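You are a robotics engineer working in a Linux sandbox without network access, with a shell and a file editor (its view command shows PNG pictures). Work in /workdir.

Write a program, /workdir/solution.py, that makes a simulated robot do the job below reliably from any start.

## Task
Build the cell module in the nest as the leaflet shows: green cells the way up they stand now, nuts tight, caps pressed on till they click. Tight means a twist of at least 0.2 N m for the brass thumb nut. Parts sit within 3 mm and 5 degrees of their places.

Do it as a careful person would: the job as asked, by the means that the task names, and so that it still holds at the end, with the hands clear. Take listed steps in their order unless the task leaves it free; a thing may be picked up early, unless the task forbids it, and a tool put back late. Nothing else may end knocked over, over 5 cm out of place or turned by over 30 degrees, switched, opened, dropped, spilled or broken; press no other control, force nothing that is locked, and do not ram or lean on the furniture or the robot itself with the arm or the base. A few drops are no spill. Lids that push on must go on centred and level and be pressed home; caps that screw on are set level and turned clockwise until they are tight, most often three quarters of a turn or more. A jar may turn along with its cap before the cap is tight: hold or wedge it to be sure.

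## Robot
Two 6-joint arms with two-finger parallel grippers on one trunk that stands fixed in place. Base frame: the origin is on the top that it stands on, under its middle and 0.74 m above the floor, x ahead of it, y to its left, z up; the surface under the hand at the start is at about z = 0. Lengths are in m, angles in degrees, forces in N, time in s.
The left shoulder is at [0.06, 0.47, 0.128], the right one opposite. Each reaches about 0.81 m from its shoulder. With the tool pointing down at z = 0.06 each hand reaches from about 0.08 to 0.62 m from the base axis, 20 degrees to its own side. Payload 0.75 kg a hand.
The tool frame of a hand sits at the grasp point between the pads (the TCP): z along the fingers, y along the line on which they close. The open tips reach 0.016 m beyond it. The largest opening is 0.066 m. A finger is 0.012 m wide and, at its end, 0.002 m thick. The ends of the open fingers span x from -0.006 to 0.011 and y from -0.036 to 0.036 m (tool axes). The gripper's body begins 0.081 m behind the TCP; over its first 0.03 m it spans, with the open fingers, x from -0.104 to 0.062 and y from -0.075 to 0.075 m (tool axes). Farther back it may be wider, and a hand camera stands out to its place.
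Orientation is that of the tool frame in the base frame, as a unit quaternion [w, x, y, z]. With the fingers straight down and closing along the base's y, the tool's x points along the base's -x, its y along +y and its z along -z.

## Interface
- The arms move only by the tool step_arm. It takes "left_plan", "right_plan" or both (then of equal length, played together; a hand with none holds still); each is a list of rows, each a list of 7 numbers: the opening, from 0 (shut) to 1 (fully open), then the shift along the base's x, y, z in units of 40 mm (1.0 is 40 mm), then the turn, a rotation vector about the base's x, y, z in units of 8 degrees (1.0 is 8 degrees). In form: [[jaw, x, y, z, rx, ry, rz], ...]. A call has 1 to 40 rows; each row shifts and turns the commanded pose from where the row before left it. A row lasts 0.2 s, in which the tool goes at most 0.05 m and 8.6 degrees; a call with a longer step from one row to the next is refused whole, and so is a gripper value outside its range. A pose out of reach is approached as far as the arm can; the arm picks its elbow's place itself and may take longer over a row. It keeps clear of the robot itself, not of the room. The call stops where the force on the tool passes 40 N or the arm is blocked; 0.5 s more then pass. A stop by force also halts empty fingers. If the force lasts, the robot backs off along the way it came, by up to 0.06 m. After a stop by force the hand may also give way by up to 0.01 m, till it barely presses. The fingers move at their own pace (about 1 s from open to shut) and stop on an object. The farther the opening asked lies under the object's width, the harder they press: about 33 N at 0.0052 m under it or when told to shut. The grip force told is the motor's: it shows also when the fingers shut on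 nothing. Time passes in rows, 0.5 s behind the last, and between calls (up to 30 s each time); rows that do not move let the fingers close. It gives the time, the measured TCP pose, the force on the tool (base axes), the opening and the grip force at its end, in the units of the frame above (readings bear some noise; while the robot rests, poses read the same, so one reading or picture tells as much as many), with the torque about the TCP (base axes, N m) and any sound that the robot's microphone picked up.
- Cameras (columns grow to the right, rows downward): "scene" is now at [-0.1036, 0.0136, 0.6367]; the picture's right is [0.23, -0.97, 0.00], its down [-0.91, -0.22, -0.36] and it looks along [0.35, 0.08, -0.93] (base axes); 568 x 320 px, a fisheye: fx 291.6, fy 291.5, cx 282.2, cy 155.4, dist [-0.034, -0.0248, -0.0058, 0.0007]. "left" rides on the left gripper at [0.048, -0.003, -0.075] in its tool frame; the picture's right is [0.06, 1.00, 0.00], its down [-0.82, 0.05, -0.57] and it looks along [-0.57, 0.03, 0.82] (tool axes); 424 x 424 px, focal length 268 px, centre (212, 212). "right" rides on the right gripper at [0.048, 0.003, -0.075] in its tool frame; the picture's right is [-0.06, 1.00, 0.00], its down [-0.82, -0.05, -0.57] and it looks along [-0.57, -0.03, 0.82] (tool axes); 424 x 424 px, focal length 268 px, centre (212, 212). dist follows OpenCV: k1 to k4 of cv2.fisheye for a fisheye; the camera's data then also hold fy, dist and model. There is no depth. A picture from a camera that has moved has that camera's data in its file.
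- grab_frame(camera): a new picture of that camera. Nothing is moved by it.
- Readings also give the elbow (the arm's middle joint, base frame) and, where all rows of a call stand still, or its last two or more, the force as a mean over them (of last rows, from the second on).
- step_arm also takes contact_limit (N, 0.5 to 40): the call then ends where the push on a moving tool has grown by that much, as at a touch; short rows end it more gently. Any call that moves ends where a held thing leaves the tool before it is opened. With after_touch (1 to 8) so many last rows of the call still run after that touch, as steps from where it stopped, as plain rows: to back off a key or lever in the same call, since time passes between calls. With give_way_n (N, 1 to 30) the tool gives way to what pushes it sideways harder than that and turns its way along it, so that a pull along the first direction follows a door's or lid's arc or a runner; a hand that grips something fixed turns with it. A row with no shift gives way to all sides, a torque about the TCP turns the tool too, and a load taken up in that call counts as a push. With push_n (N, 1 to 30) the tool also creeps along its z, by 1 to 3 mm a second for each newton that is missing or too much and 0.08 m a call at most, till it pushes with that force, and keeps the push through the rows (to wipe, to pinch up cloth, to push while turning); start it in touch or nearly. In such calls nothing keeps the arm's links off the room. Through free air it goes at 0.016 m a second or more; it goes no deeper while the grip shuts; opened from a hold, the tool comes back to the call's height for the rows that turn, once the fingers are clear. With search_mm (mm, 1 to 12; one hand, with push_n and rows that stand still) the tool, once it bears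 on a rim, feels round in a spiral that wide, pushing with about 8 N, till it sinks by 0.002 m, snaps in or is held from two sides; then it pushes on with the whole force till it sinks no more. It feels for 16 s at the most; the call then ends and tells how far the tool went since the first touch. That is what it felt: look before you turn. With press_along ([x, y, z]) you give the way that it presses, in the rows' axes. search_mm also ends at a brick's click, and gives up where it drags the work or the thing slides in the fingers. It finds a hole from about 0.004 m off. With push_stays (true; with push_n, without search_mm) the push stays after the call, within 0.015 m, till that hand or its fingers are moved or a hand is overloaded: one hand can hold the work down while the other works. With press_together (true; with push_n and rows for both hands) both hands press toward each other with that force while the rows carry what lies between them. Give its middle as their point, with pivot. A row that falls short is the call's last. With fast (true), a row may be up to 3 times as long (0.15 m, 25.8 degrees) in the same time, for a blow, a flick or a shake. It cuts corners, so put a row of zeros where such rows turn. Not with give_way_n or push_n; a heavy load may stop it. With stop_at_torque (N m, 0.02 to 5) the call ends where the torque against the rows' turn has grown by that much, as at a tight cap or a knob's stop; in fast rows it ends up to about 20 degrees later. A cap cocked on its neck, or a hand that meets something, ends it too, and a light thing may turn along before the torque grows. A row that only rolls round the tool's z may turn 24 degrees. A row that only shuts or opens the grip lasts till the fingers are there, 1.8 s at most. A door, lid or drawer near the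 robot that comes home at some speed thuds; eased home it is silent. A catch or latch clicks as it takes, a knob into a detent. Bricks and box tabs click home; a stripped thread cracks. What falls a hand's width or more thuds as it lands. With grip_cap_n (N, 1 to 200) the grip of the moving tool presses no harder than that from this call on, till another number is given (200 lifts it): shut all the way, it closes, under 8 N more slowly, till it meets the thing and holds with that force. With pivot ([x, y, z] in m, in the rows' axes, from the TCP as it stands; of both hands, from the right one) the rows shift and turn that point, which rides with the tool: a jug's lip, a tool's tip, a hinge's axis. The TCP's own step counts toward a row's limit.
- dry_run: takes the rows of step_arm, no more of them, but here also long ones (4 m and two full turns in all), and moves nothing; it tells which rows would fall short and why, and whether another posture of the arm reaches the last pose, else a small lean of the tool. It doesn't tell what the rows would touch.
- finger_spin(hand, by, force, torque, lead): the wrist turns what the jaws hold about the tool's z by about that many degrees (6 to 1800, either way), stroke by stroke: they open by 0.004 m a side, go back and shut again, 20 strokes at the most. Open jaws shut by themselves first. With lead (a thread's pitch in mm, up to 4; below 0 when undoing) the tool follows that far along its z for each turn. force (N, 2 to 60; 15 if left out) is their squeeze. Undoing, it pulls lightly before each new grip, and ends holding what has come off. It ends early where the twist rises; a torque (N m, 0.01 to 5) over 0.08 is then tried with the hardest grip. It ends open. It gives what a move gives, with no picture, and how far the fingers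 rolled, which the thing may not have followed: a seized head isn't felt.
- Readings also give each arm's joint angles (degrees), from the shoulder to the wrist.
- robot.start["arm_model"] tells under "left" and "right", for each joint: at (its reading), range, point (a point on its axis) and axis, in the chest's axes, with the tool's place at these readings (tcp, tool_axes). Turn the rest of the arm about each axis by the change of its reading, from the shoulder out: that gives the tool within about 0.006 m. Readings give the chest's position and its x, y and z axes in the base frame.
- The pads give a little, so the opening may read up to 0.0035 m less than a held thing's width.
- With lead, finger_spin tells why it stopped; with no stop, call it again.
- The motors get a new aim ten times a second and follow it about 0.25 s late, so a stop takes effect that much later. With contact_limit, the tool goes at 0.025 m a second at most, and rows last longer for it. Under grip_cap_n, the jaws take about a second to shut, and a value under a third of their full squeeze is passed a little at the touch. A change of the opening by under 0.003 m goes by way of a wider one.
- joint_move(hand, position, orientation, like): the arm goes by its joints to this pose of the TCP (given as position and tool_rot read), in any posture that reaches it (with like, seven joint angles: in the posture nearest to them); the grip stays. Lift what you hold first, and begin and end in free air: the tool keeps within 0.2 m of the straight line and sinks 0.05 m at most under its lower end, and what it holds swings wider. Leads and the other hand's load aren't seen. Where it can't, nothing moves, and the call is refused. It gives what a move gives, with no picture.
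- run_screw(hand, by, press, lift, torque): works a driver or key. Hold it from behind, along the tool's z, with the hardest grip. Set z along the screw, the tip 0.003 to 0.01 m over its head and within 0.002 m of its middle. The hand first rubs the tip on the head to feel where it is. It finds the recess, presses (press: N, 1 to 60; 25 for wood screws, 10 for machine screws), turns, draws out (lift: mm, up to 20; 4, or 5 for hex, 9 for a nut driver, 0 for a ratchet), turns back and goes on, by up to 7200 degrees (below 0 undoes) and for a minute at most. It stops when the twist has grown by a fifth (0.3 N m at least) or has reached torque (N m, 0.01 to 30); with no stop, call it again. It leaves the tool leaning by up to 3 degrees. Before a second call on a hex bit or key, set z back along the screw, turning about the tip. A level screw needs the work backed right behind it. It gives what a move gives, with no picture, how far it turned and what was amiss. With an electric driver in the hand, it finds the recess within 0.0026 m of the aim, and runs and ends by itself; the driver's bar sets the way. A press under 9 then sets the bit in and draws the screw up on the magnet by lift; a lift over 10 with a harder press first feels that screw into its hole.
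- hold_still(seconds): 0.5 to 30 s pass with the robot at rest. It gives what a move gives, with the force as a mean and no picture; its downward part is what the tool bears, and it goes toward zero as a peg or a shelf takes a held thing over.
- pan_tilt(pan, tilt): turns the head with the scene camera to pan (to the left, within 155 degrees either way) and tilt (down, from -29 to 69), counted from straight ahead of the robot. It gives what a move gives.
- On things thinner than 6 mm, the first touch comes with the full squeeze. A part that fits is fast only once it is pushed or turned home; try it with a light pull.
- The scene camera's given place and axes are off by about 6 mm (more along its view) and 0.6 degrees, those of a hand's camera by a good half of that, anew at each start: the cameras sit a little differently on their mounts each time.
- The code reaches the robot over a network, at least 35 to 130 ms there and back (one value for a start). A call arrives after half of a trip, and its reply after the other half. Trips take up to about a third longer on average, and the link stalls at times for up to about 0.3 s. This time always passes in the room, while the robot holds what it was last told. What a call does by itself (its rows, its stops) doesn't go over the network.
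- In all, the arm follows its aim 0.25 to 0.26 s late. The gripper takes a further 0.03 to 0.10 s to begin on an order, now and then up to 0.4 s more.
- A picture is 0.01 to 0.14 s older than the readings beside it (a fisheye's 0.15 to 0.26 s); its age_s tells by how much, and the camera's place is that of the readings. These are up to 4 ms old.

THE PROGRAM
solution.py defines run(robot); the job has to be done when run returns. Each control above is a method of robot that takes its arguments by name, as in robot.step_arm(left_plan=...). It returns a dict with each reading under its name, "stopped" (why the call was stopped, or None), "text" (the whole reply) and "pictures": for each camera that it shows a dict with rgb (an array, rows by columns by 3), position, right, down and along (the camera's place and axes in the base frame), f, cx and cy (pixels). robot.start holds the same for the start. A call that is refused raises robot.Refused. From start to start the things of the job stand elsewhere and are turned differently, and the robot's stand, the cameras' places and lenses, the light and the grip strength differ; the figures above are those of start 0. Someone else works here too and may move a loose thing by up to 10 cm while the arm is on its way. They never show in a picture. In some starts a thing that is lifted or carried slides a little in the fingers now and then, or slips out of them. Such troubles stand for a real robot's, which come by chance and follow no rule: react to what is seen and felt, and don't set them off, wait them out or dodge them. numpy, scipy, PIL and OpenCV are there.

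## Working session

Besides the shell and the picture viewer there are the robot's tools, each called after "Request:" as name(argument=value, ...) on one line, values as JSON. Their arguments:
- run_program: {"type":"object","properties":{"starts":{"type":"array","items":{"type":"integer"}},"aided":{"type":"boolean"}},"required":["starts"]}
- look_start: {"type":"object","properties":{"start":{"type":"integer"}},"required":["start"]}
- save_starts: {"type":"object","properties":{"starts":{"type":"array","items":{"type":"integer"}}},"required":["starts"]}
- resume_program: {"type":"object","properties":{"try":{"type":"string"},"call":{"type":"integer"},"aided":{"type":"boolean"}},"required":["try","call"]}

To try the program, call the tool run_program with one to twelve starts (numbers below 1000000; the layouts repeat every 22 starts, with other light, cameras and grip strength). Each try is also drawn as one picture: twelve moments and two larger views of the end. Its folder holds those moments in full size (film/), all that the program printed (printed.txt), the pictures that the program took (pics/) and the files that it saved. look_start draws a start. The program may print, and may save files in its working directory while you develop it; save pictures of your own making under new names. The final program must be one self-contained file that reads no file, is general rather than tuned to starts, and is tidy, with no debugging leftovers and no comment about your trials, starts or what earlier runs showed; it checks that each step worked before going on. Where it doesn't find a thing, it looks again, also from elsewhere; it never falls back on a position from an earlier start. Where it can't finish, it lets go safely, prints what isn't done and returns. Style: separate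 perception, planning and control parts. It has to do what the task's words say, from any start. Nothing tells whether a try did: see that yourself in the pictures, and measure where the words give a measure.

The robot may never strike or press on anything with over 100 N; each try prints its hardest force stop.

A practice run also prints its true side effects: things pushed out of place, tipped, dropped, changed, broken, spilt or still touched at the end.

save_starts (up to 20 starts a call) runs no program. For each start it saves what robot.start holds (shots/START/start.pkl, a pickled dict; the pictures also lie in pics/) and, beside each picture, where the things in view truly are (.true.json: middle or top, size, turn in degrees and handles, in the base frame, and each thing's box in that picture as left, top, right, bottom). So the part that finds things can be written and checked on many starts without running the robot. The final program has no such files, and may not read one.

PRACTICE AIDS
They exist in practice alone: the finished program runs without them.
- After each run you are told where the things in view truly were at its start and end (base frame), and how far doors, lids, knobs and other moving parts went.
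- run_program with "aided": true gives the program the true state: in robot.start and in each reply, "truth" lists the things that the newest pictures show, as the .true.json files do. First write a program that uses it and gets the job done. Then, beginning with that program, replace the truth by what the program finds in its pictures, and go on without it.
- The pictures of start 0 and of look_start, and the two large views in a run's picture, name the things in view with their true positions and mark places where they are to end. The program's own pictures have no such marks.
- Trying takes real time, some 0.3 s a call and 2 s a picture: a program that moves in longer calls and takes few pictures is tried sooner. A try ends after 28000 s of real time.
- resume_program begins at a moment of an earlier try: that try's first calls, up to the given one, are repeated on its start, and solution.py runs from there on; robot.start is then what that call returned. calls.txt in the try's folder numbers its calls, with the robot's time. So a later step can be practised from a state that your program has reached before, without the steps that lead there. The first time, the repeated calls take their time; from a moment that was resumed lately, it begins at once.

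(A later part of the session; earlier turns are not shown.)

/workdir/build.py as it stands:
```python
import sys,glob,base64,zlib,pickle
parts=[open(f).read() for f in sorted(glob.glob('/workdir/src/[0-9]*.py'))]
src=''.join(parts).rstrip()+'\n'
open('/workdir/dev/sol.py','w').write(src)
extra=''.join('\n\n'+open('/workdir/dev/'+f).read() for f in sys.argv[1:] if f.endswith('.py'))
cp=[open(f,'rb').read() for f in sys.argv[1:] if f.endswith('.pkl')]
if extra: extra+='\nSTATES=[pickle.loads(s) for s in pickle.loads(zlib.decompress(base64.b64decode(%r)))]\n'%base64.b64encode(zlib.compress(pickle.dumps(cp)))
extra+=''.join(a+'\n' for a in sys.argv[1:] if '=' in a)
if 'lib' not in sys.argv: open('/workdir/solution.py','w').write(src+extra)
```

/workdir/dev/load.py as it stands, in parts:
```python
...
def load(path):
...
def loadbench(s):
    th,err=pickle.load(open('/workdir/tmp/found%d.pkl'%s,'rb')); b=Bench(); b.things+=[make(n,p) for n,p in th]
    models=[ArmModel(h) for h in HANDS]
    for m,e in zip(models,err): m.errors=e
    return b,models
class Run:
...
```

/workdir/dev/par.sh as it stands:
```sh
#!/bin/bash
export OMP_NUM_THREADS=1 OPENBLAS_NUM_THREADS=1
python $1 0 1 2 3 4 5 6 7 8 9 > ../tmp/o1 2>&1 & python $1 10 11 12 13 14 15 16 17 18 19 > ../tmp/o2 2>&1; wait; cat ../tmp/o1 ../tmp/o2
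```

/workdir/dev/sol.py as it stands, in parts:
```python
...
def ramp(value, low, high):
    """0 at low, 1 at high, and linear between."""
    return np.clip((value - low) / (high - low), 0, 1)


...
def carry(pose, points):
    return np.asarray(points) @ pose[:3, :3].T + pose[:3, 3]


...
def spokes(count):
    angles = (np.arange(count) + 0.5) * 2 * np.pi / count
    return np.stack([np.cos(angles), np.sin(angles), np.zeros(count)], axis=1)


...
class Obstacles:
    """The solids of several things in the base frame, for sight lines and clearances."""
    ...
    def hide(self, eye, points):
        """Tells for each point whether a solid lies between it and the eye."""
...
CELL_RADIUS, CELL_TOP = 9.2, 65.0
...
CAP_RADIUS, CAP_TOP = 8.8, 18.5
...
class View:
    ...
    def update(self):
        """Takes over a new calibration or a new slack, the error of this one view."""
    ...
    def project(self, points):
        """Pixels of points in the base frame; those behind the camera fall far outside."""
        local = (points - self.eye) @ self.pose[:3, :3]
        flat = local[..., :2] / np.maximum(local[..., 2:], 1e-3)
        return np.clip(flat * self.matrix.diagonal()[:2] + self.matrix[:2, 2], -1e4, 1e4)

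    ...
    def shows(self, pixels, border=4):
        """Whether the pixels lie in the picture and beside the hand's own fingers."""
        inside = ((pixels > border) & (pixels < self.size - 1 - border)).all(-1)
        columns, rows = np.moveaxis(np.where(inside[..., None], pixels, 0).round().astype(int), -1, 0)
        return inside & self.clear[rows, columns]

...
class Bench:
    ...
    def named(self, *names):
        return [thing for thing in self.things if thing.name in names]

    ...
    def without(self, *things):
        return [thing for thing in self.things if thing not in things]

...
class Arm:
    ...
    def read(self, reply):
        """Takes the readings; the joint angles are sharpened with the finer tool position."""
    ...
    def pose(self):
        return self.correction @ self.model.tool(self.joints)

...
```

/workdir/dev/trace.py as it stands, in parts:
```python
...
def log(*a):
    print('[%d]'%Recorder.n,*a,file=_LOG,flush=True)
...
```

View /workdir/tmp/m.png

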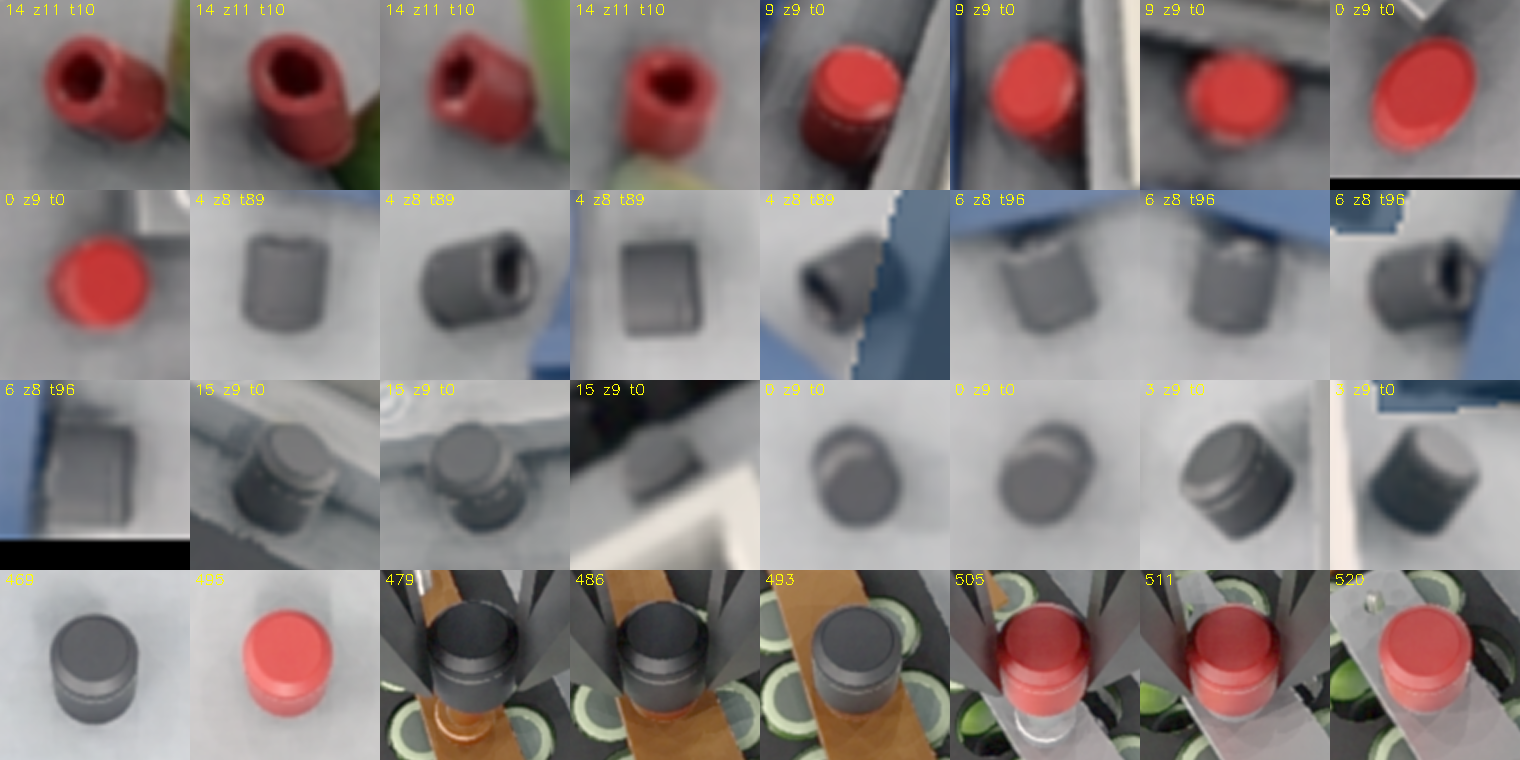

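```bash
cd /workdir && python - <<'E'
s=open('src/35_finding.py').read()
s+='''def end_marks(views, thing, scene):
    """Compares the rim of each end of a cell or cap with its middle. Gives for the bottom and
    the top the logarithm of how much brighter the rim is, and how well the views show that."""
    height, radius, channel = (CELL_TOP, 7.9, 2) if thing.name == "cell" else (CAP_TOP, 6.6, 0)
    obstacles, sums = Obstacles(scene), np.zeros((2, 2))
    for view, end in itertools.product(views, (0, 1)):
        points = carry(thing.pose, np.vstack([radius * spokes(16), 2.5 * spokes(8)]) + end * height * Z)
        sight, pixels = view.eye - points[-1], view.project(points)
        weight = ramp((2 * end - 1) * thing.pose[:3, 2] @ sight * view.matrix[0, 0] / (sight @ sight), 0.35, 1.0)
        if weight and (view.shows(pixels) & ~obstacles.hide(view.eye, points)).mean() > 0.85:
            values = cv2.remap(view.image, pixels[None].astype(np.float32), None, cv2.INTER_LINEAR)[0, :, channel] + 0.02
            sums[end] += weight * math.log(np.median(values[:16]) / np.median(values[16:])), weight
    return sums[:, 0] / np.maximum(sums[:, 1], 1e-6), sums[:, 1]


'''
open('src/35_finding.py','w').write(s)
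E
python build.py lib; cd dev; cat > n5.py <<'E'
from load import *
for s in map(int,sys.argv[1:]):
    rig,views,truth=load(s); b,models=loadbench(s)
    for a,m in zip(rig.arms,models): a.model.errors=m.errors
    for v in views: v.update()
    up=[];out=''
    for t in b.named('cell','red cap','black cap'):
        m,w=end_marks(views,t,b.without(t))
        if t.name=='cell' and t.tilt<20: up.append((m[1],w[1]))
        else: out+=' | %s t%.0f %s %s'%(t.name[:3],t.tilt,m,w)
    up=np.array(up); print(s,'up %.2f..%.2f w %.1f'%(up[:,0].min(),up[:,0].max(),up[:,1].min()),out)
E
./par.sh n5.py; python - <<'E'
from load import *
r=Run('020_start8'); print([k for k in r.rec[485-414][2]],r.rec[485-414][2].get('heard'))
E
```

```text
0 up 0.31..0.52 w 0.4  | red t0 [ 0.   -0.06] [0.   3.33] | bla t0 [0.   0.16] [0.   1.63]
1 up 0.31..0.49 w 0.5  | red t0 [ 0.   -0.08] [0.   2.54] | bla t0 [0.   0.03] [0.   1.99]
2 up 0.30..0.50 w 0.9  | cel t91 [0. 0.] [0. 0.] | red t10 [ 0.   -0.08] [0.   2.09] | bla t0 [0.  0.2] [0.   1.64]
3 up 0.28..0.51 w 1.4  | red t2 [ 0.   -0.07] [0.   2.32] | bla t0 [0.   0.01] [0.   2.05]
4 up 0.37..0.53 w 1.3  | cel t91 [0. 0.] [0. 0.] | cel t90 [-0.74  0.  ] [0.42 0.  ] | red t0 [ 0.   -0.08] [0.   2.44] | bla t89 [0.45 0.  ] [0.25 0.  ]
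5 up 0.12..0.59 w 1.3  | red t0 [ 0.   -0.08] [0.   1.59] | bla t0 [0.   0.01] [0.   3.56]
6 up 0.31..0.48 w 0.8  | red t0 [ 0.   -0.09] [0.   1.44] | bla t96 [0.51 0.  ] [0.2 0. ]
7 up 0.25..0.53 w 0.5  | cel t90 [-0.61  0.57] [0.39 0.46] | red t0 [ 0.   -0.08] [0.   1.93] | bla t0 [0.   0.07] [0.   2.47]
8 up 0.27..0.54 w 1.2  | red t0 [ 0.   -0.05] [0.   2.43] | bla t0 [0.   0.06] [0.  2.4]
9 up 0.28..0.54 w 0.5  | red t0 [ 0.   -0.11] [0.   3.47] | bla t0 [ 0.   -0.08] [0.   2.15]
10 up 0.21..0.47 w 1.5  | cel t90 [-0.12  0.  ] [0.04 0.  ] | red t0 [ 0.  -0.1] [0.   1.83] | bla t0 [0.   0.15] [0.   1.98]
11 up 0.32..0.57 w 0.8  | red t0 [ 0.   -0.07] [0.   2.01] | bla t0 [0.   0.17] [0.   1.54]
12 up 0.13..0.54 w 1.1  | red t0 [ 0.   -0.09] [0.   1.15] | bla t0 [0.   0.04] [0.   4.29]
13 up 0.42..0.61 w 0.7  | red t0 [ 0.   -0.09] [0.   5.07] | bla t0 [ 0.   -0.01] [0. 2.]
14 up 0.29..0.50 w 1.4  | red t10 [0.   0.88] [0.   3.39] | bla t0 [0.   0.07] [0.   2.32]
15 up 0.25..0.39 w 2.0  | red t1 [ 0.   -0.06] [0.   3.71] | bla t0 [ 0.   -0.04] [0.   3.73]
16 up 0.36..0.52 w 0.9  | red t0 [ 0.   -0.07] [0.   2.49] | bla t0 [ 0.   -0.01] [0.   2.37]
17 up 0.38..0.56 w 1.0  | cel t90 [0. 0.] [0. 0.] | red t0 [ 0.   -0.08] [0.  2.3] | bla t0 [0.   0.25] [0. 3.]
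18 up 0.16..0.50 w 1.3  | cel t90 [0. 0.] [0. 0.] | cel t89 [0.21 0.  ] [0.4 0. ] | red t0 [ 0.   -0.09] [0. 2.] | bla t0 [0.   0.02] [0.  3.2]
19 up 0.17..0.55 w 0.2  | red t1 [ 0.   -0.05] [0.  3.3] | bla t0 [0.  0.1] [0.   3.37]
['stopped', 'text', 'clock', 'left_position', 'left_tool_rot', 'left_wrist_force', 'left_mean force', 'left_torque', 'left_width', 'left_grip_force', 'left_joint angles', 'left_elbow', 'right_position', 'right_tool_rot', 'right_wrist_force', 'right_mean force', 'right_torque', 'right_width', 'right_grip_force', 'right_joint angles', 'right_elbow', "right joints allow a turn about the tool's z of", 'chest position', 'chest axes', 'head pan, tilt', 'heard', 'pictures'] snap
```

```bash
cd /workdir && ls && wc -l src/* dev/* && cat build.py && cat src/10_geometry.py src/20_shapes.py src/25_robot.py
```

```text
bak
build.py
dev
pics
runs
shots
solution.py
src
start0
tmp
   172 src/10_geometry.py
   238 src/20_shapes.py
   133 src/25_robot.py
   300 src/30_views.py
   204 src/35_finding.py
   112 src/40_bench.py
   321 src/45_planning.py
    37 src/48_seats.py
   177 src/50_control.py
   138 src/60_handling.py
    81 src/70_job.py
    20 dev/an1.py
    43 dev/an2.py
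    10 dev/an3.py
    11 dev/an4.py
    19 dev/an5.py
    24 dev/an6.py
    81 dev/ba1.py
   128 dev/ba2.py
    70 dev/ba3.py
    48 dev/base.py
    21 dev/c1.py
    21 dev/c2.py
    45 dev/dbg.py
    46 dev/e2.py
    37 dev/e3.py
    36 dev/e4.py
    72 dev/edges0.py
    12 dev/f1.py
    22 dev/f2.py
    15 dev/f3.py
    16 dev/f4.py
    14 dev/g1.py
    16 dev/g2.py
     9 dev/h1.py
    13 dev/h2.py
    25 dev/kin0.py
    10 dev/l1.py
    94 dev/load.py
    11 dev/m1.py
    23 dev/m2.py
    12 dev/meas.py
    15 dev/mt.py
    12 dev/n1.py
    20 dev/n2.py
    17 dev/n3.py
    15 dev/n4.py
    11 dev/n5.py
    14 dev/o1.py
    30 dev/o2.py
    21 dev/p1.py
     3 dev/par.sh
    21 dev/rec.py
    34 dev/rect.py
    11 dev/s1.py
    11 dev/s2.py
    18 dev/s3.py
     7 dev/sh.py
  1913 dev/sol.py
    99 dev/trace.py
    18 dev/x_grip.py
    16 dev/x_hyst.py
    38 dev/x_ins.py
     9 dev/x_job.py
    45 dev/x_nut.py
    32 dev/x_servo.py
    17 dev/x_survey.py
    17 dev/x_sv.py
  5401 total
import sys,glob,base64,zlib,pickle
parts=[open(f).read() for f in sorted(glob.glob('/workdir/src/[0-9]*.py'))]
src=''.join(parts).rstrip()+'\n'
open('/workdir/dev/sol.py','w').write(src)
extra=''.join('\n\n'+open('/workdir/dev/'+f).read() for f in sys.argv[1:] if f.endswith('.py'))
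cp=[open(f,'rb').read() for f in sys.argv[1:] if f.endswith('.pkl')]
if extra: extra+='\nSTATES=[pickle.loads(s) for s in pickle.loads(zlib.decompress(base64.b64decode(%r)))]\n'%base64.b64encode(zlib.compress(pickle.dumps(cp)))
extra+=''.join(a+'\n' for a in sys.argv[1:] if '=' in a)
if 'lib' not in sys.argv: open('/workdir/solution.py','w').write(src+extra)
"""Builds the cell module in its nest with two arms.

The file has five parts: geometry, the shapes of the things, perception, planning, and control
with the job itself. Lengths are in millimetres and angles in degrees; only the calls to the
robot use metres. A pose is a 4 x 4 matrix.
"""
import copy
import functools
import itertools
import math

import cv2
import numpy as np
from scipy.linalg import block_diag
from scipy.spatial import ConvexHull
from scipy.spatial.transform import Rotation

# ======================================================================================
# Geometry
# ======================================================================================

X, Y, Z = np.eye(3)


def length(v):
    return np.sqrt(np.sum(np.square(v), axis=-1))


def unit(v):
    return v / np.maximum(length(v), 1e-9)[..., None]


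def dot(a, b):
    return np.sum(a * b, axis=-1)


def ramp(value, low, high):
    """0 at low, 1 at high, and linear between."""
    return np.clip((value - low) / (high - low), 0, 1)


def angle_between(a, b):
    return np.degrees(np.arccos(np.clip(dot(unit(a), unit(b)), -1, 1)))


def turn(vector):
    """The rotation matrix of a rotation vector."""
    return cv2.Rodrigues(np.radians(np.asarray(vector, float)))[0]


def turn_vector(matrix):
    sine = (matrix - matrix.T)[[2, 0, 1], [1, 2, 0]] / 2
    angle = math.degrees(math.atan2(length(sine), (np.trace(matrix) - 1) / 2))
    return unit(sine) * angle if angle < 170 else Rotation.from_matrix(matrix).as_rotvec(degrees=True)


def turn_onto(a, b):
    """The smallest rotation that takes direction a to direction b."""
    axis = np.cross(a, b)
    if length(axis) < 1e-6:
        axis = np.cross(a, X if abs(a[0]) < 0.7 else Y)
    return turn(unit(axis) * angle_between(a, b))


def frame(place=(0, 0, 0), axes=None):
    pose = np.eye(4)
    pose[:3, 3] = place
    if axes is not None:
        pose[:3, :3] = axes
    return pose


def level(x, y, z=0.0, yaw=0.0):
    return frame((x, y, z), turn(Z * yaw))


def yaw_of(direction):
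    return math.degrees(math.atan2(direction[1], direction[0]))


def inverse(pose):
    return frame(-pose[:3, 3] @ pose[:3, :3], pose[:3, :3].T)


def carry(pose, points):
    return np.asarray(points) @ pose[:3, :3].T + pose[:3, 3]


def shifted(pose, shift):
    return frame(pose[:3, 3] + shift, pose[:3, :3])


def nudged(pose, step):
    """The pose shifted by step[:3] and turned about its own origin by step[3:]."""
    return frame(pose[:3, 3] + step[:3], turn(step[3:]) @ pose[:3, :3])


def step_between(start, end):
    """The step that nudges start onto end."""
    return np.concatenate([end[:3, 3] - start[:3, 3], turn_vector(end[:3, :3] @ start[:3, :3].T)])


class Solid:
    """A convex piece of a thing."""

    FACES = 14

    def __init__(self, corners):
        self.corners = np.array(corners, float)
        planes = np.unique(ConvexHull(self.corners).equations.round(4) + 0.0, axis=0)
        self.planes = planes[np.arange(self.FACES) % len(planes)]
        self.centre = self.corners.mean(0)
        self.radius = length(self.corners - self.centre).max()


def block(xs, ys, zs):
    return Solid(list(itertools.product(xs, ys, zs)))


def slab(long, wide, zs):
    return block((-long / 2, long / 2), (-wide / 2, wide / 2), zs)


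def spokes(count):
    angles = (np.arange(count) + 0.5) * 2 * np.pi / count
    return np.stack([np.cos(angles), np.sin(angles), np.zeros(count)], axis=1)


def drum(radius, zs, x=0.0):
    return Solid(np.vstack([radius * spokes(12) + (x, 0, z) for z in zs]))


class Obstacles:
    """The solids of several things in the base frame, for sight lines and clearances."""

    def __init__(self, things):
        planes, centres, radii = [np.zeros((0, Solid.FACES, 4))], [np.zeros((0, 3))], [[]]
        for thing in things:
            planes.append(thing.shape.planes @ inverse(thing.pose))
            centres.append(carry(thing.pose, thing.shape.centres))
            radii.append(thing.shape.radii)
        self.planes, self.centres, self.radii = map(np.concatenate, (planes, centres, radii))

    def hide(self, eye, points):
        """Tells for each point whether a solid lies between it and the eye."""
        rays = unit(points - eye)
        towards = self.centres - eye
        along = rays @ towards.T
        near = dot(towards, towards) - along ** 2 < self.radii ** 2
        ray, solid = np.nonzero(near & (along - self.radii < length(points - eye)[:, None]))
        planes = self.planes[solid]
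        start = planes[..., :3] @ eye + planes[..., 3] + 0.5
        end = np.einsum("nkj,nj->nk", planes[..., :3], (points - rays)[ray]) + planes[..., 3] + 0.5
        crossing = start / np.where(start == end, 1e-9, start - end)
        enter = np.where(start > 0, np.where(end > 0, 2, crossing), 0).max(1, initial=0)
        leave = np.where(end > 0, np.where(start > 0, -1, crossing), 1).min(1, initial=1)
        hidden = np.zeros(len(points), bool)
        hidden[ray[enter < leave]] = True
        return hidden

    def gaps(self, points, limit=25.0):
        """The distance of each point from the nearest solid, up to the limit."""
        squares = (dot(points, points)[:, None] - 2 * points @ self.centres.T
                   + dot(self.centres, self.centres))
        point, solid = np.nonzero(squares < (self.radii + limit) ** 2)
        planes = self.planes[solid]
        outside = np.einsum("nkj,nj->nk", planes[..., :3], points[point]) + planes[..., 3]
        gaps = np.full(len(points), limit)
        np.minimum.at(gaps, point, outside.max(1, initial=-np.inf))
        return gaps


# ======================================================================================
# The shapes of the things
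# ======================================================================================

# An edge is sought where a mix of red, green and blue falls; "either" takes a rise as well.
HUES = {"light": (1 / 3, 1 / 3, 1 / 3), "dark": (-1 / 3, -1 / 3, -1 / 3),
        "either": (1 / 3, 1 / 3, 1 / 3), "green": (-0.5, 1, -0.5), "blue": (-1, 0, 1),
        "brass": (0.5, 0.5, -1), "copper": (1, 0, -1), "red": (1, -0.5, -0.5)}
HUE_NAMES = list(HUES)
HUE_MIXES = np.array(list(HUES.values()), np.float32)

# The columns of a table of edge samples. A sample is seen while its front face is turned
# towards the camera and its back face away; OUT points to the side where its hue falls.
# A sample with a RADIUS lies on a rod's axis and stands for the rod's left or right side.
POINT, ALONG, OUT, FRONT, BACK = (slice(3 * k, 3 * k + 3) for k in range(5))
HUE, RADIUS, OWNER = 15, 16, 17


def samples(points, along, out, front, back, hue, radius=0.0):
    columns = np.broadcast_arrays(points, along, out, front, back)
    return np.column_stack([*columns, np.tile((HUE_NAMES.index(hue), radius, 0), (len(points), 1))])


def points_along(a, b, spacing):
    count = max(2, round(length(b - a) / spacing))
    return a + (np.arange(count)[:, None] + 0.5) / count * (b - a)


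def outline(points, along, one, other, hue):
    """The edge between two faces, seen while it is on the thing's outline."""
    return np.vstack([samples(points, along, one + other, one, other, hue),
                      samples(points, along, one + other, other, one, hue)])


def slab_outline(long, wide, zs, hue, spacing=6.0):
    half = np.array([long, wide, zs[1] - zs[0]]) / 2
    tables = []
    for along, one, other in ((X, Y, Z), (Y, Z, X), (Z, X, Y)):
        if along @ half > spacing:
            for a, b in itertools.product((-1, 1), repeat=2):
                middle = (a * one + b * other) * half + Z * np.mean(zs)
                points = points_along(middle - along * half, middle + along * half, spacing)
                tables.append(outline(points, along, a * one, b * other, hue))
    return np.vstack(tables)


def top_border(long, wide, z, hue, out=1, wall=0, spacing=6.0):
    """A rectangle on a top face. With a wall that faces outwards (1) or inwards (-1) below
    it, only the sides whose wall is turned away are used."""
    half = np.array([long, wide, 0]) / 2
    tables = []
    for along, side in ((X, Y), (X, -Y), (Y, X), (Y, -X)):
        middle = side * half + Z * z
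        points = points_along(middle - along * half, middle + along * half, spacing)
        tables.append(samples(points, along, out * side, Z, wall * side if wall else -Z, hue))
    return np.vstack(tables)


def ring(centre, radius, hue, out=1, wall=0, face=Z, count=16):
    """A circle on a flat face, with the same options as top_border."""
    radial = spokes(count)
    return samples(centre + radius * radial, np.cross(Z, radial), out * radial, face,
                   wall * radial if wall else -face, hue)


def rim(centre, radius, face, hue, count=20):
    """The rim at the end of a cylinder, seen where it is on the outline."""
    radial = spokes(count)
    return outline(centre + radius * radial, np.cross(Z, radial), face, radial, hue)


def rod(x, radius, zs, hue, spacing=3.0):
    """The two sides of an upright cylinder."""
    points = points_along(np.array([x, 0, zs[0]]), np.array([x, 0, zs[1]]), spacing)
    return np.vstack([samples(points, Z, Z, Z, Z, hue, side * radius) for side in (-1, 1)])


class Shape:
    """Convex solids, a table of edge samples, and the tint by which the thing is known.
    Details are further edges that show only from close by."""

    def __init__(self, solids, edges=(), tint=None, details=()):
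        self.solids, self.tint = solids, tint
        self.edges = np.vstack([np.zeros((0, OWNER + 1)), *edges])
        self.details = np.vstack([self.edges, *details])
        self.planes = np.array([solid.planes for solid in solids])
        self.centres = np.array([solid.centre for solid in solids])
        self.radii = np.array([solid.radius for solid in solids])
        self.corners = np.vstack([solid.corners for solid in solids])
        self.centre = self.centres[0]


class Thing:
    """A shape at a pose. Its origin is the middle of its underside."""

    def __init__(self, name, shape, pose):
        self.name, self.shape, self.pose = name, shape, pose

    @property
    def centre(self):
        return carry(self.pose, self.shape.centre)

    @property
    def corners(self):
        return carry(self.pose, self.shape.corners)

    @property
    def tilt(self):
        return angle_between(self.pose[:3, 2], Z)

    def at(self, pose):
        return Thing(self.name, self.shape, pose)


NEST_FLOOR, NEST_TOP = 12.0, 22.0
CARRIER_LONG, CARRIER_WIDE, CARRIER_TOP, POCKET_FLOOR = 190.0, 58.0, 30.0, 4.0
STUD_X, STUD_SHOULDER, STUD_TOP = 84.0, 59.0, 85.0
PLATE_TOP, PIN_X, PIN_TOP = 10.0, 12.0, 17.0
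CELL_RADIUS, CELL_TOP = 9.2, 65.0
BAR_LONG, BAR_WIDE, BAR_TOP = 92.0, 22.0, 3.0
BAR_STUD_X, BAR_PIN_X, POST_X, POST_RADIUS, POST_FOOT, POST_TOP = 35.0, -37.0, -13.0, 5.0, 7.0, 21.0
NUT_RADIUS, NUT_TOP, HUB_RADIUS, HUB_TOP = 13.0, 14.2, 6.0, 4.4
CAP_RADIUS, CAP_TOP = 8.8, 18.5
POCKETS = [((k - 2.5) * 22.0 + row * 5.5, row * 12.5) for row in (1, -1) for k in range(6)]


def nest_shape():
    walls = [block((-106, 106), (side * 30, side * 40), (NEST_FLOOR, NEST_TOP)) for side in (-1, 1)]
    ends = [block((side * 96, side * 106), (-40, 40), (NEST_FLOOR, NEST_TOP)) for side in (-1, 1)]
    return Shape([slab(250, 105, (0, NEST_FLOOR)), *walls, *ends],
                 [top_border(212.4, 80.2, NEST_TOP, "light", wall=1),
                  top_border(192.2, 60.5, NEST_TOP, "light", out=-1, wall=-1),
                  top_border(250.5, 105.1, 11.5, "either", wall=1)], "grey")


def rest_shape():
    ribs = [block((x - 4, x + 4), (-40, 40), (6, 14)) for x in (-73, -1)]
    return Shape([slab(250, 90, (0, 6)), *ribs], [slab_outline(250.9, 90.7, (0, 5.8), "blue")], "blue")


def leaflet_shape():
    """The leaning board with the leaflet. Its origin is the middle of its front foot."""
    slope = np.array([0, 0.51, 0.86])
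    foot = samples(points_along(-210 * X, 210 * X, 10.0) + Z, X, -Y, Z, -Z, "light")
    sides = [samples(side * 210 * X + points_along(0 * slope, 60 * slope, 4.0), slope, side * X, Z, -Z, "light")
             for side in (-1, 1)]
    corners = [side * 212 * X + corner for side in (-1, 1) for corner in (0 * Y, 175 * Y, 340 * slope)]
    return Shape([Solid(corners)], [foot, *sides], "grey")


def carrier_shape():
    posts = [drum(6.4, (CARRIER_TOP, STUD_SHOULDER), x) for x in (-STUD_X, STUD_X)]
    studs = [drum(3.0, (STUD_SHOULDER, STUD_TOP), x) for x in (-STUD_X, STUD_X)]
    mouths = [ring(np.array([x, y, CARRIER_TOP]), 10.9, "light", count=12) for x, y in POCKETS]
    return Shape([slab(CARRIER_LONG, CARRIER_WIDE, (0, CARRIER_TOP)), *posts, *studs],
                 [slab_outline(CARRIER_LONG, CARRIER_WIDE, (0, CARRIER_TOP), "dark")], "dark",
                 [mouth[np.abs(mouth[:, OUT] @ X) < 0.9] for mouth in mouths])


def plate_shape():
    pins = [drum(2.0, (PLATE_TOP, PIN_TOP), x) for x in (-PIN_X, PIN_X)]
    return Shape([slab(CARRIER_LONG, CARRIER_WIDE, (0, PLATE_TOP)), *pins],
                 [slab_outline(CARRIER_LONG, CARRIER_WIDE, (0, PLATE_TOP), "dark", 4.0)], "dark")


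def cell_shape():
    return Shape([drum(CELL_RADIUS, (0, CELL_TOP))],
                 [rim(0 * Z, CELL_RADIUS, -Z, "green"), rim(CELL_TOP * Z, CELL_RADIUS, Z, "green"),
                  ring(CELL_TOP * Z, 6.7, "green", out=-1), rod(0, CELL_RADIUS, (3, CELL_TOP - 3), "green")], "green",
                 [rim(0 * Z, CELL_RADIUS, -Z, "green", 32), rim(CELL_TOP * Z, CELL_RADIUS, Z, "either", 24)])


def bar_shape(hue):
    solids = [slab(BAR_LONG, BAR_WIDE, (0, BAR_TOP)), drum(8.0, (BAR_TOP, POST_FOOT), POST_X),
              drum(POST_RADIUS, (POST_FOOT, POST_TOP), POST_X)]
    inside = "light" if hue == "either" else hue
    holes = [ring(np.array([x, 0, BAR_TOP]), radius, inside, out=-1, count=12)
             for x, radius in ((BAR_STUD_X, 3.3), (BAR_PIN_X, 2.4))]
    if hue == "either":
        border = top_border(BAR_LONG, BAR_WIDE, BAR_TOP, hue, spacing=3.0)
    else:
        border = slab_outline(BAR_LONG, BAR_WIDE, (0, BAR_TOP), hue, 3.0)
    post = rim(np.array([POST_X, 0, POST_TOP - 0.7]), POST_RADIUS, Z, "either", 12)
    return Shape(solids, [border, *holes, post, rod(POST_X, POST_RADIUS, (POST_FOOT + 1, POST_TOP - 2), "either")],
                 "grey" if hue == "either" else hue)


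def nut_shape():
    return Shape([drum(NUT_RADIUS, (HUB_TOP, NUT_TOP)), drum(HUB_RADIUS, (0, HUB_TOP))],
                 [rim(HUB_TOP * Z, NUT_RADIUS, -Z, "brass", 28), rim(NUT_TOP * Z, NUT_RADIUS, Z, "brass", 28),
                  ring(NUT_TOP * Z, 3.2, "dark", count=12), ring(0 * Z, 3.2, "dark", face=-Z, count=12),
                  rod(0, NUT_RADIUS, (HUB_TOP + 1, NUT_TOP - 1), "brass"), rim(0 * Z, HUB_RADIUS, -Z, "either", 12)], "brass")


def cap_shape(hue):
    return Shape([drum(CAP_RADIUS, (0, CAP_TOP))],
                 [rim(0 * Z, CAP_RADIUS, -Z, hue), rim((CAP_TOP - 1.2) * Z, CAP_RADIUS, Z, hue),
                  rod(0, CAP_RADIUS, (1, CAP_TOP - 3), hue, 2.0)], hue)


SHAPES = {"nest": nest_shape(), "rest": rest_shape(), "leaflet": leaflet_shape(), "carrier": carrier_shape(),
          "rack": Shape([slab(180, 137, (0, 21))], [slab_outline(178, 135, (0, 20.5), "dark")], "dark"),
          "plate": plate_shape(), "cell": cell_shape(), "nut": nut_shape(),
          "copper bar": bar_shape("copper"), "aluminium bar": bar_shape("either"),
          "red cap": cap_shape("red"), "black cap": cap_shape("dark")}
FIXTURES = ("nest", "rest", "rack", "leaflet")


def make(name, pose):
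    return Thing(name, SHAPES[name], pose)


def edge_table(things, close=False):
    """The edge samples of several things in the base frame."""
    tables = []
    for number, thing in enumerate(things):
        table = (thing.shape.details if close else thing.shape.edges).copy()
        table[:, :HUE] = (table[:, :HUE].reshape(-1, 3) @ thing.pose[:3, :3].T).reshape(-1, HUE)
        table[:, POINT] += thing.pose[:3, 3]
        table[:, OWNER] = number
        tables.append(table)
    return np.vstack(tables)


def facing_edges(table, eye):
    """The samples of a table that are turned towards an eye."""
    sight = eye - table[:, POINT]
    facing = (dot(sight, table[:, FRONT]) > 0.08 * length(sight)) & (dot(sight, table[:, BACK]) < 0)
    towards = sight - dot(sight, table[:, ALONG])[:, None] * table[:, ALONG]
    rods = (table[:, RADIUS] != 0) & (length(towards) > np.maximum(0.12 * length(sight), 1.3 * np.abs(table[:, RADIUS])))
    sides, towards = table[rods], towards[rods]
    share = sides[:, RADIUS, None] / length(towards)[:, None]
    sideways = np.sign(share) * np.cross(sides[:, ALONG], unit(towards))
    sides[:, OUT] = np.abs(share) * unit(towards) + np.sqrt(1 - share ** 2) * sideways
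    sides[:, POINT] += np.abs(sides[:, RADIUS, None]) * sides[:, OUT]
    return np.vstack([table[facing], sides])


# ======================================================================================
# The robot's geometry
# ======================================================================================

HANDS = ("left", "right")
FULL_OPENING = 66.0
UPPER_ARM, FOREARM, WRIST_TO_TOOL = np.array([59.5, 0, 300.0]), 300.0, 200.0
JOINT_LOW = np.array([-175, -104, 2, -175, -105, -175.0])
JOINT_HIGH = np.array([175, 70, 178, 175, 126, 175.0])


def tool_axes(heading, pitch=0.0, roll=0.0):
    """Fingers down, leaning by pitch towards the heading; the camera is on the rear side."""
    return turn(Z * heading) @ turn(-Y * pitch) @ turn(X * roll) @ np.diag([-1.0, 1, -1])


class ArmModel:
    """An arm's kinematics, with the errors that the calibration finds."""

    # Joint offsets (6), the camera's shift and turn on its mount (6), the shoulder's (5).
    ERROR_SPREAD = np.array([1.5, 1, 1, 3, 3, 3, 3, 3, 3, 0.35, 0.35, 0.35, 3, 3, 2, 0.4, 0.4])

    def __init__(self, hand):
        self.hand = hand
        self.side = 1 if hand == "left" else -1
        self.shoulder = np.array([60.0, 470.0 * self.side, 128.0])
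        self.mount = np.eye(4)
        self.errors = np.zeros(len(self.ERROR_SPREAD))

    def links(self, joints):
        """The nominal poses of upper arm, forearm and tool."""
        upper = frame(self.shoulder, turn(-self.side * Z * joints[0]) @ turn(Y * joints[1]))
        fore = upper @ frame(UPPER_ARM, turn(Y * joints[2]))
        wrist = (turn(-self.side * Z * joints[3]) @ turn(Y * joints[4])
                 @ turn(-self.side * Z * joints[5]))
        return upper, fore, fore @ frame(FOREARM * Z + WRIST_TO_TOOL * wrist[:, 2], wrist)

    def nominal(self, joints):
        return self.links(joints)[2]

    def body(self, joints, opening):
        """The arm's moving parts as things."""
        shapes = (UPPER_ARM_SHAPE, FOREARM_SHAPE, hand_shape(round(opening)))
        return [Thing("arm", shape, self.stand(self.errors) @ pose)
                for shape, pose in zip(shapes, self.links(joints + self.errors[:6]))]

    def jacobian(self, joints):
        """The tool's shift and turn for one degree of each joint."""
        pose = self.nominal(joints)
        changes = np.array([self.nominal(joints + change) - pose for change in 1e-4 * np.eye(6)]) / 1e-4
        spins = changes[:, :3, :3] @ pose[:3, :3].T
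        return np.vstack([changes[:, :3, 3].T, np.degrees(spins[:, [2, 0, 1], [1, 2, 0]]).T])

    def stand(self, errors):
        return nudged(frame(self.shoulder), np.append(errors[12:], 0)) @ frame(-self.shoulder)

    def tool(self, joints, errors=None):
        """Where the tool truly is at these joint readings."""
        errors = self.errors if errors is None else errors
        return self.stand(errors) @ self.nominal(joints + errors[:6])

    def camera_in_tool(self, errors=None):
        return nudged(self.mount, (self.errors if errors is None else errors)[6:12])

    def camera(self, joints, errors=None):
        return self.tool(joints, errors) @ self.camera_in_tool(errors)

    def effects(self, joints):
        """How the camera is nudged by one unit of each error."""
        camera = self.camera(joints)
        return np.transpose([step_between(camera, self.camera(joints, self.errors + change))
                             for change in 0.01 * np.eye(len(self.errors))]) / 0.01

    def nominal_joints(self, poses):
        """Joint angles for a stack of nominal tool poses; NaN where they are out of reach."""
        axes = poses[..., :3, :3]
        wrist = poses[..., :3, 3] - WRIST_TO_TOOL * axes[..., 2] - self.shoulder
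        upper, crook = length(UPPER_ARM), math.atan2(UPPER_ARM[0], UPPER_ARM[2])
        cosine = (dot(wrist, wrist) - upper ** 2 - FOREARM ** 2) / (2 * upper * FOREARM)
        bend = np.arccos(np.where(np.abs(cosine) < 1, cosine, np.nan))
        swing = np.arctan2(wrist[..., 1], wrist[..., 0])
        lean = (np.arctan2(length(wrist[..., :2]), wrist[..., 2])
                - np.arctan2(FOREARM * np.sin(bend), upper + FOREARM * np.cos(bend)))
        outward = np.stack([np.cos(swing), np.sin(swing), 0 * swing], axis=-1)
        sine, cosine = np.sin(lean + bend)[..., None], np.cos(lean + bend)[..., None]
        fore = np.stack([cosine * outward - sine * Z, np.cross(Z, outward),
                         sine * outward + cosine * Z], axis=-2)
        rest = fore @ axes
        return np.degrees(np.stack([
            -self.side * swing, lean - crook, bend + crook,
            -self.side * np.arctan2(rest[..., 1, 2], rest[..., 0, 2]),
            np.arccos(np.clip(rest[..., 2, 2], -1, 1)),
            -self.side * np.arctan2(rest[..., 2, 1], -rest[..., 2, 0])], axis=-1))

    def joints(self, poses):
        """The joint readings at which the tool is truly at these poses."""
        return self.nominal_joints(inverse(self.stand(self.errors)) @ poses) - self.errors[:6]

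    def reaches(self, poses):
        """Whether the poses can be held with the arm clearly bent and off its joint limits."""
        joints = self.joints(poses)
        within = (joints > JOINT_LOW + 4) & (joints < JOINT_HIGH - 4)
        return within.all(-1) & (joints[..., 2] > 28) & (joints[..., 4] > 15)


# Sections of a finger: z, its span in x, and its span outwards from the opening.
FINGER = ((16, (-2.5, 7.5), (0, 1.5)), (-30, (-23, 20), (3.2, 24.5)),
          (-50, (-32, 25.4), (4.7, 28)), (-74, (-25, 18), (6.5, 28)))
TIP, PAD_X = FINGER[0][0], 2.5
PALM = [block((-31, 17), (-78, 78), (-97, -73)), block((-43, 20), (-30, 30), (-134, -97)),
        block((-118, -43), (-26, 26), (-138, -97)), block((17, 58), (-12, 12), (-93, -73)),
        block((-45, 45), (-45, 45), (-228, -134))]


@functools.cache
def fingers_shape(opening):
    return Shape([Solid([(x, side * (opening / 2 + y), z) for z, xs, ys in FINGER for x in xs for y in ys])
                  for side in (-1, 1)])


@functools.cache
def hand_shape(opening):
    return Shape([*PALM, *fingers_shape(opening).solids])


UPPER_ARM_SHAPE = Shape([block((-25, 25), (-55, 55), (-30, 325)), block((0, 90), (-55, 55), (265, 335))])
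FOREARM_SHAPE = Shape([block((-30, 30), (-50, 50), (-30, 320))])
ARM_STAND = Shape([drum(110, (0, 16)), drum(68, (16, 150)), block((-200, 0), (-50, 50), (0, 75))])
MAST = Shape([drum(52, (0, 65)), drum(40, (65, 112)),
              Solid(np.vstack([20 * spokes(12) + end for end in ((-5, 0, 100), (-140, 0, 500))]))])
STANDS = [Thing("mast", MAST, np.eye(4)), *(Thing("stand", ARM_STAND, level(60, y)) for y in (-470, 470))]
```

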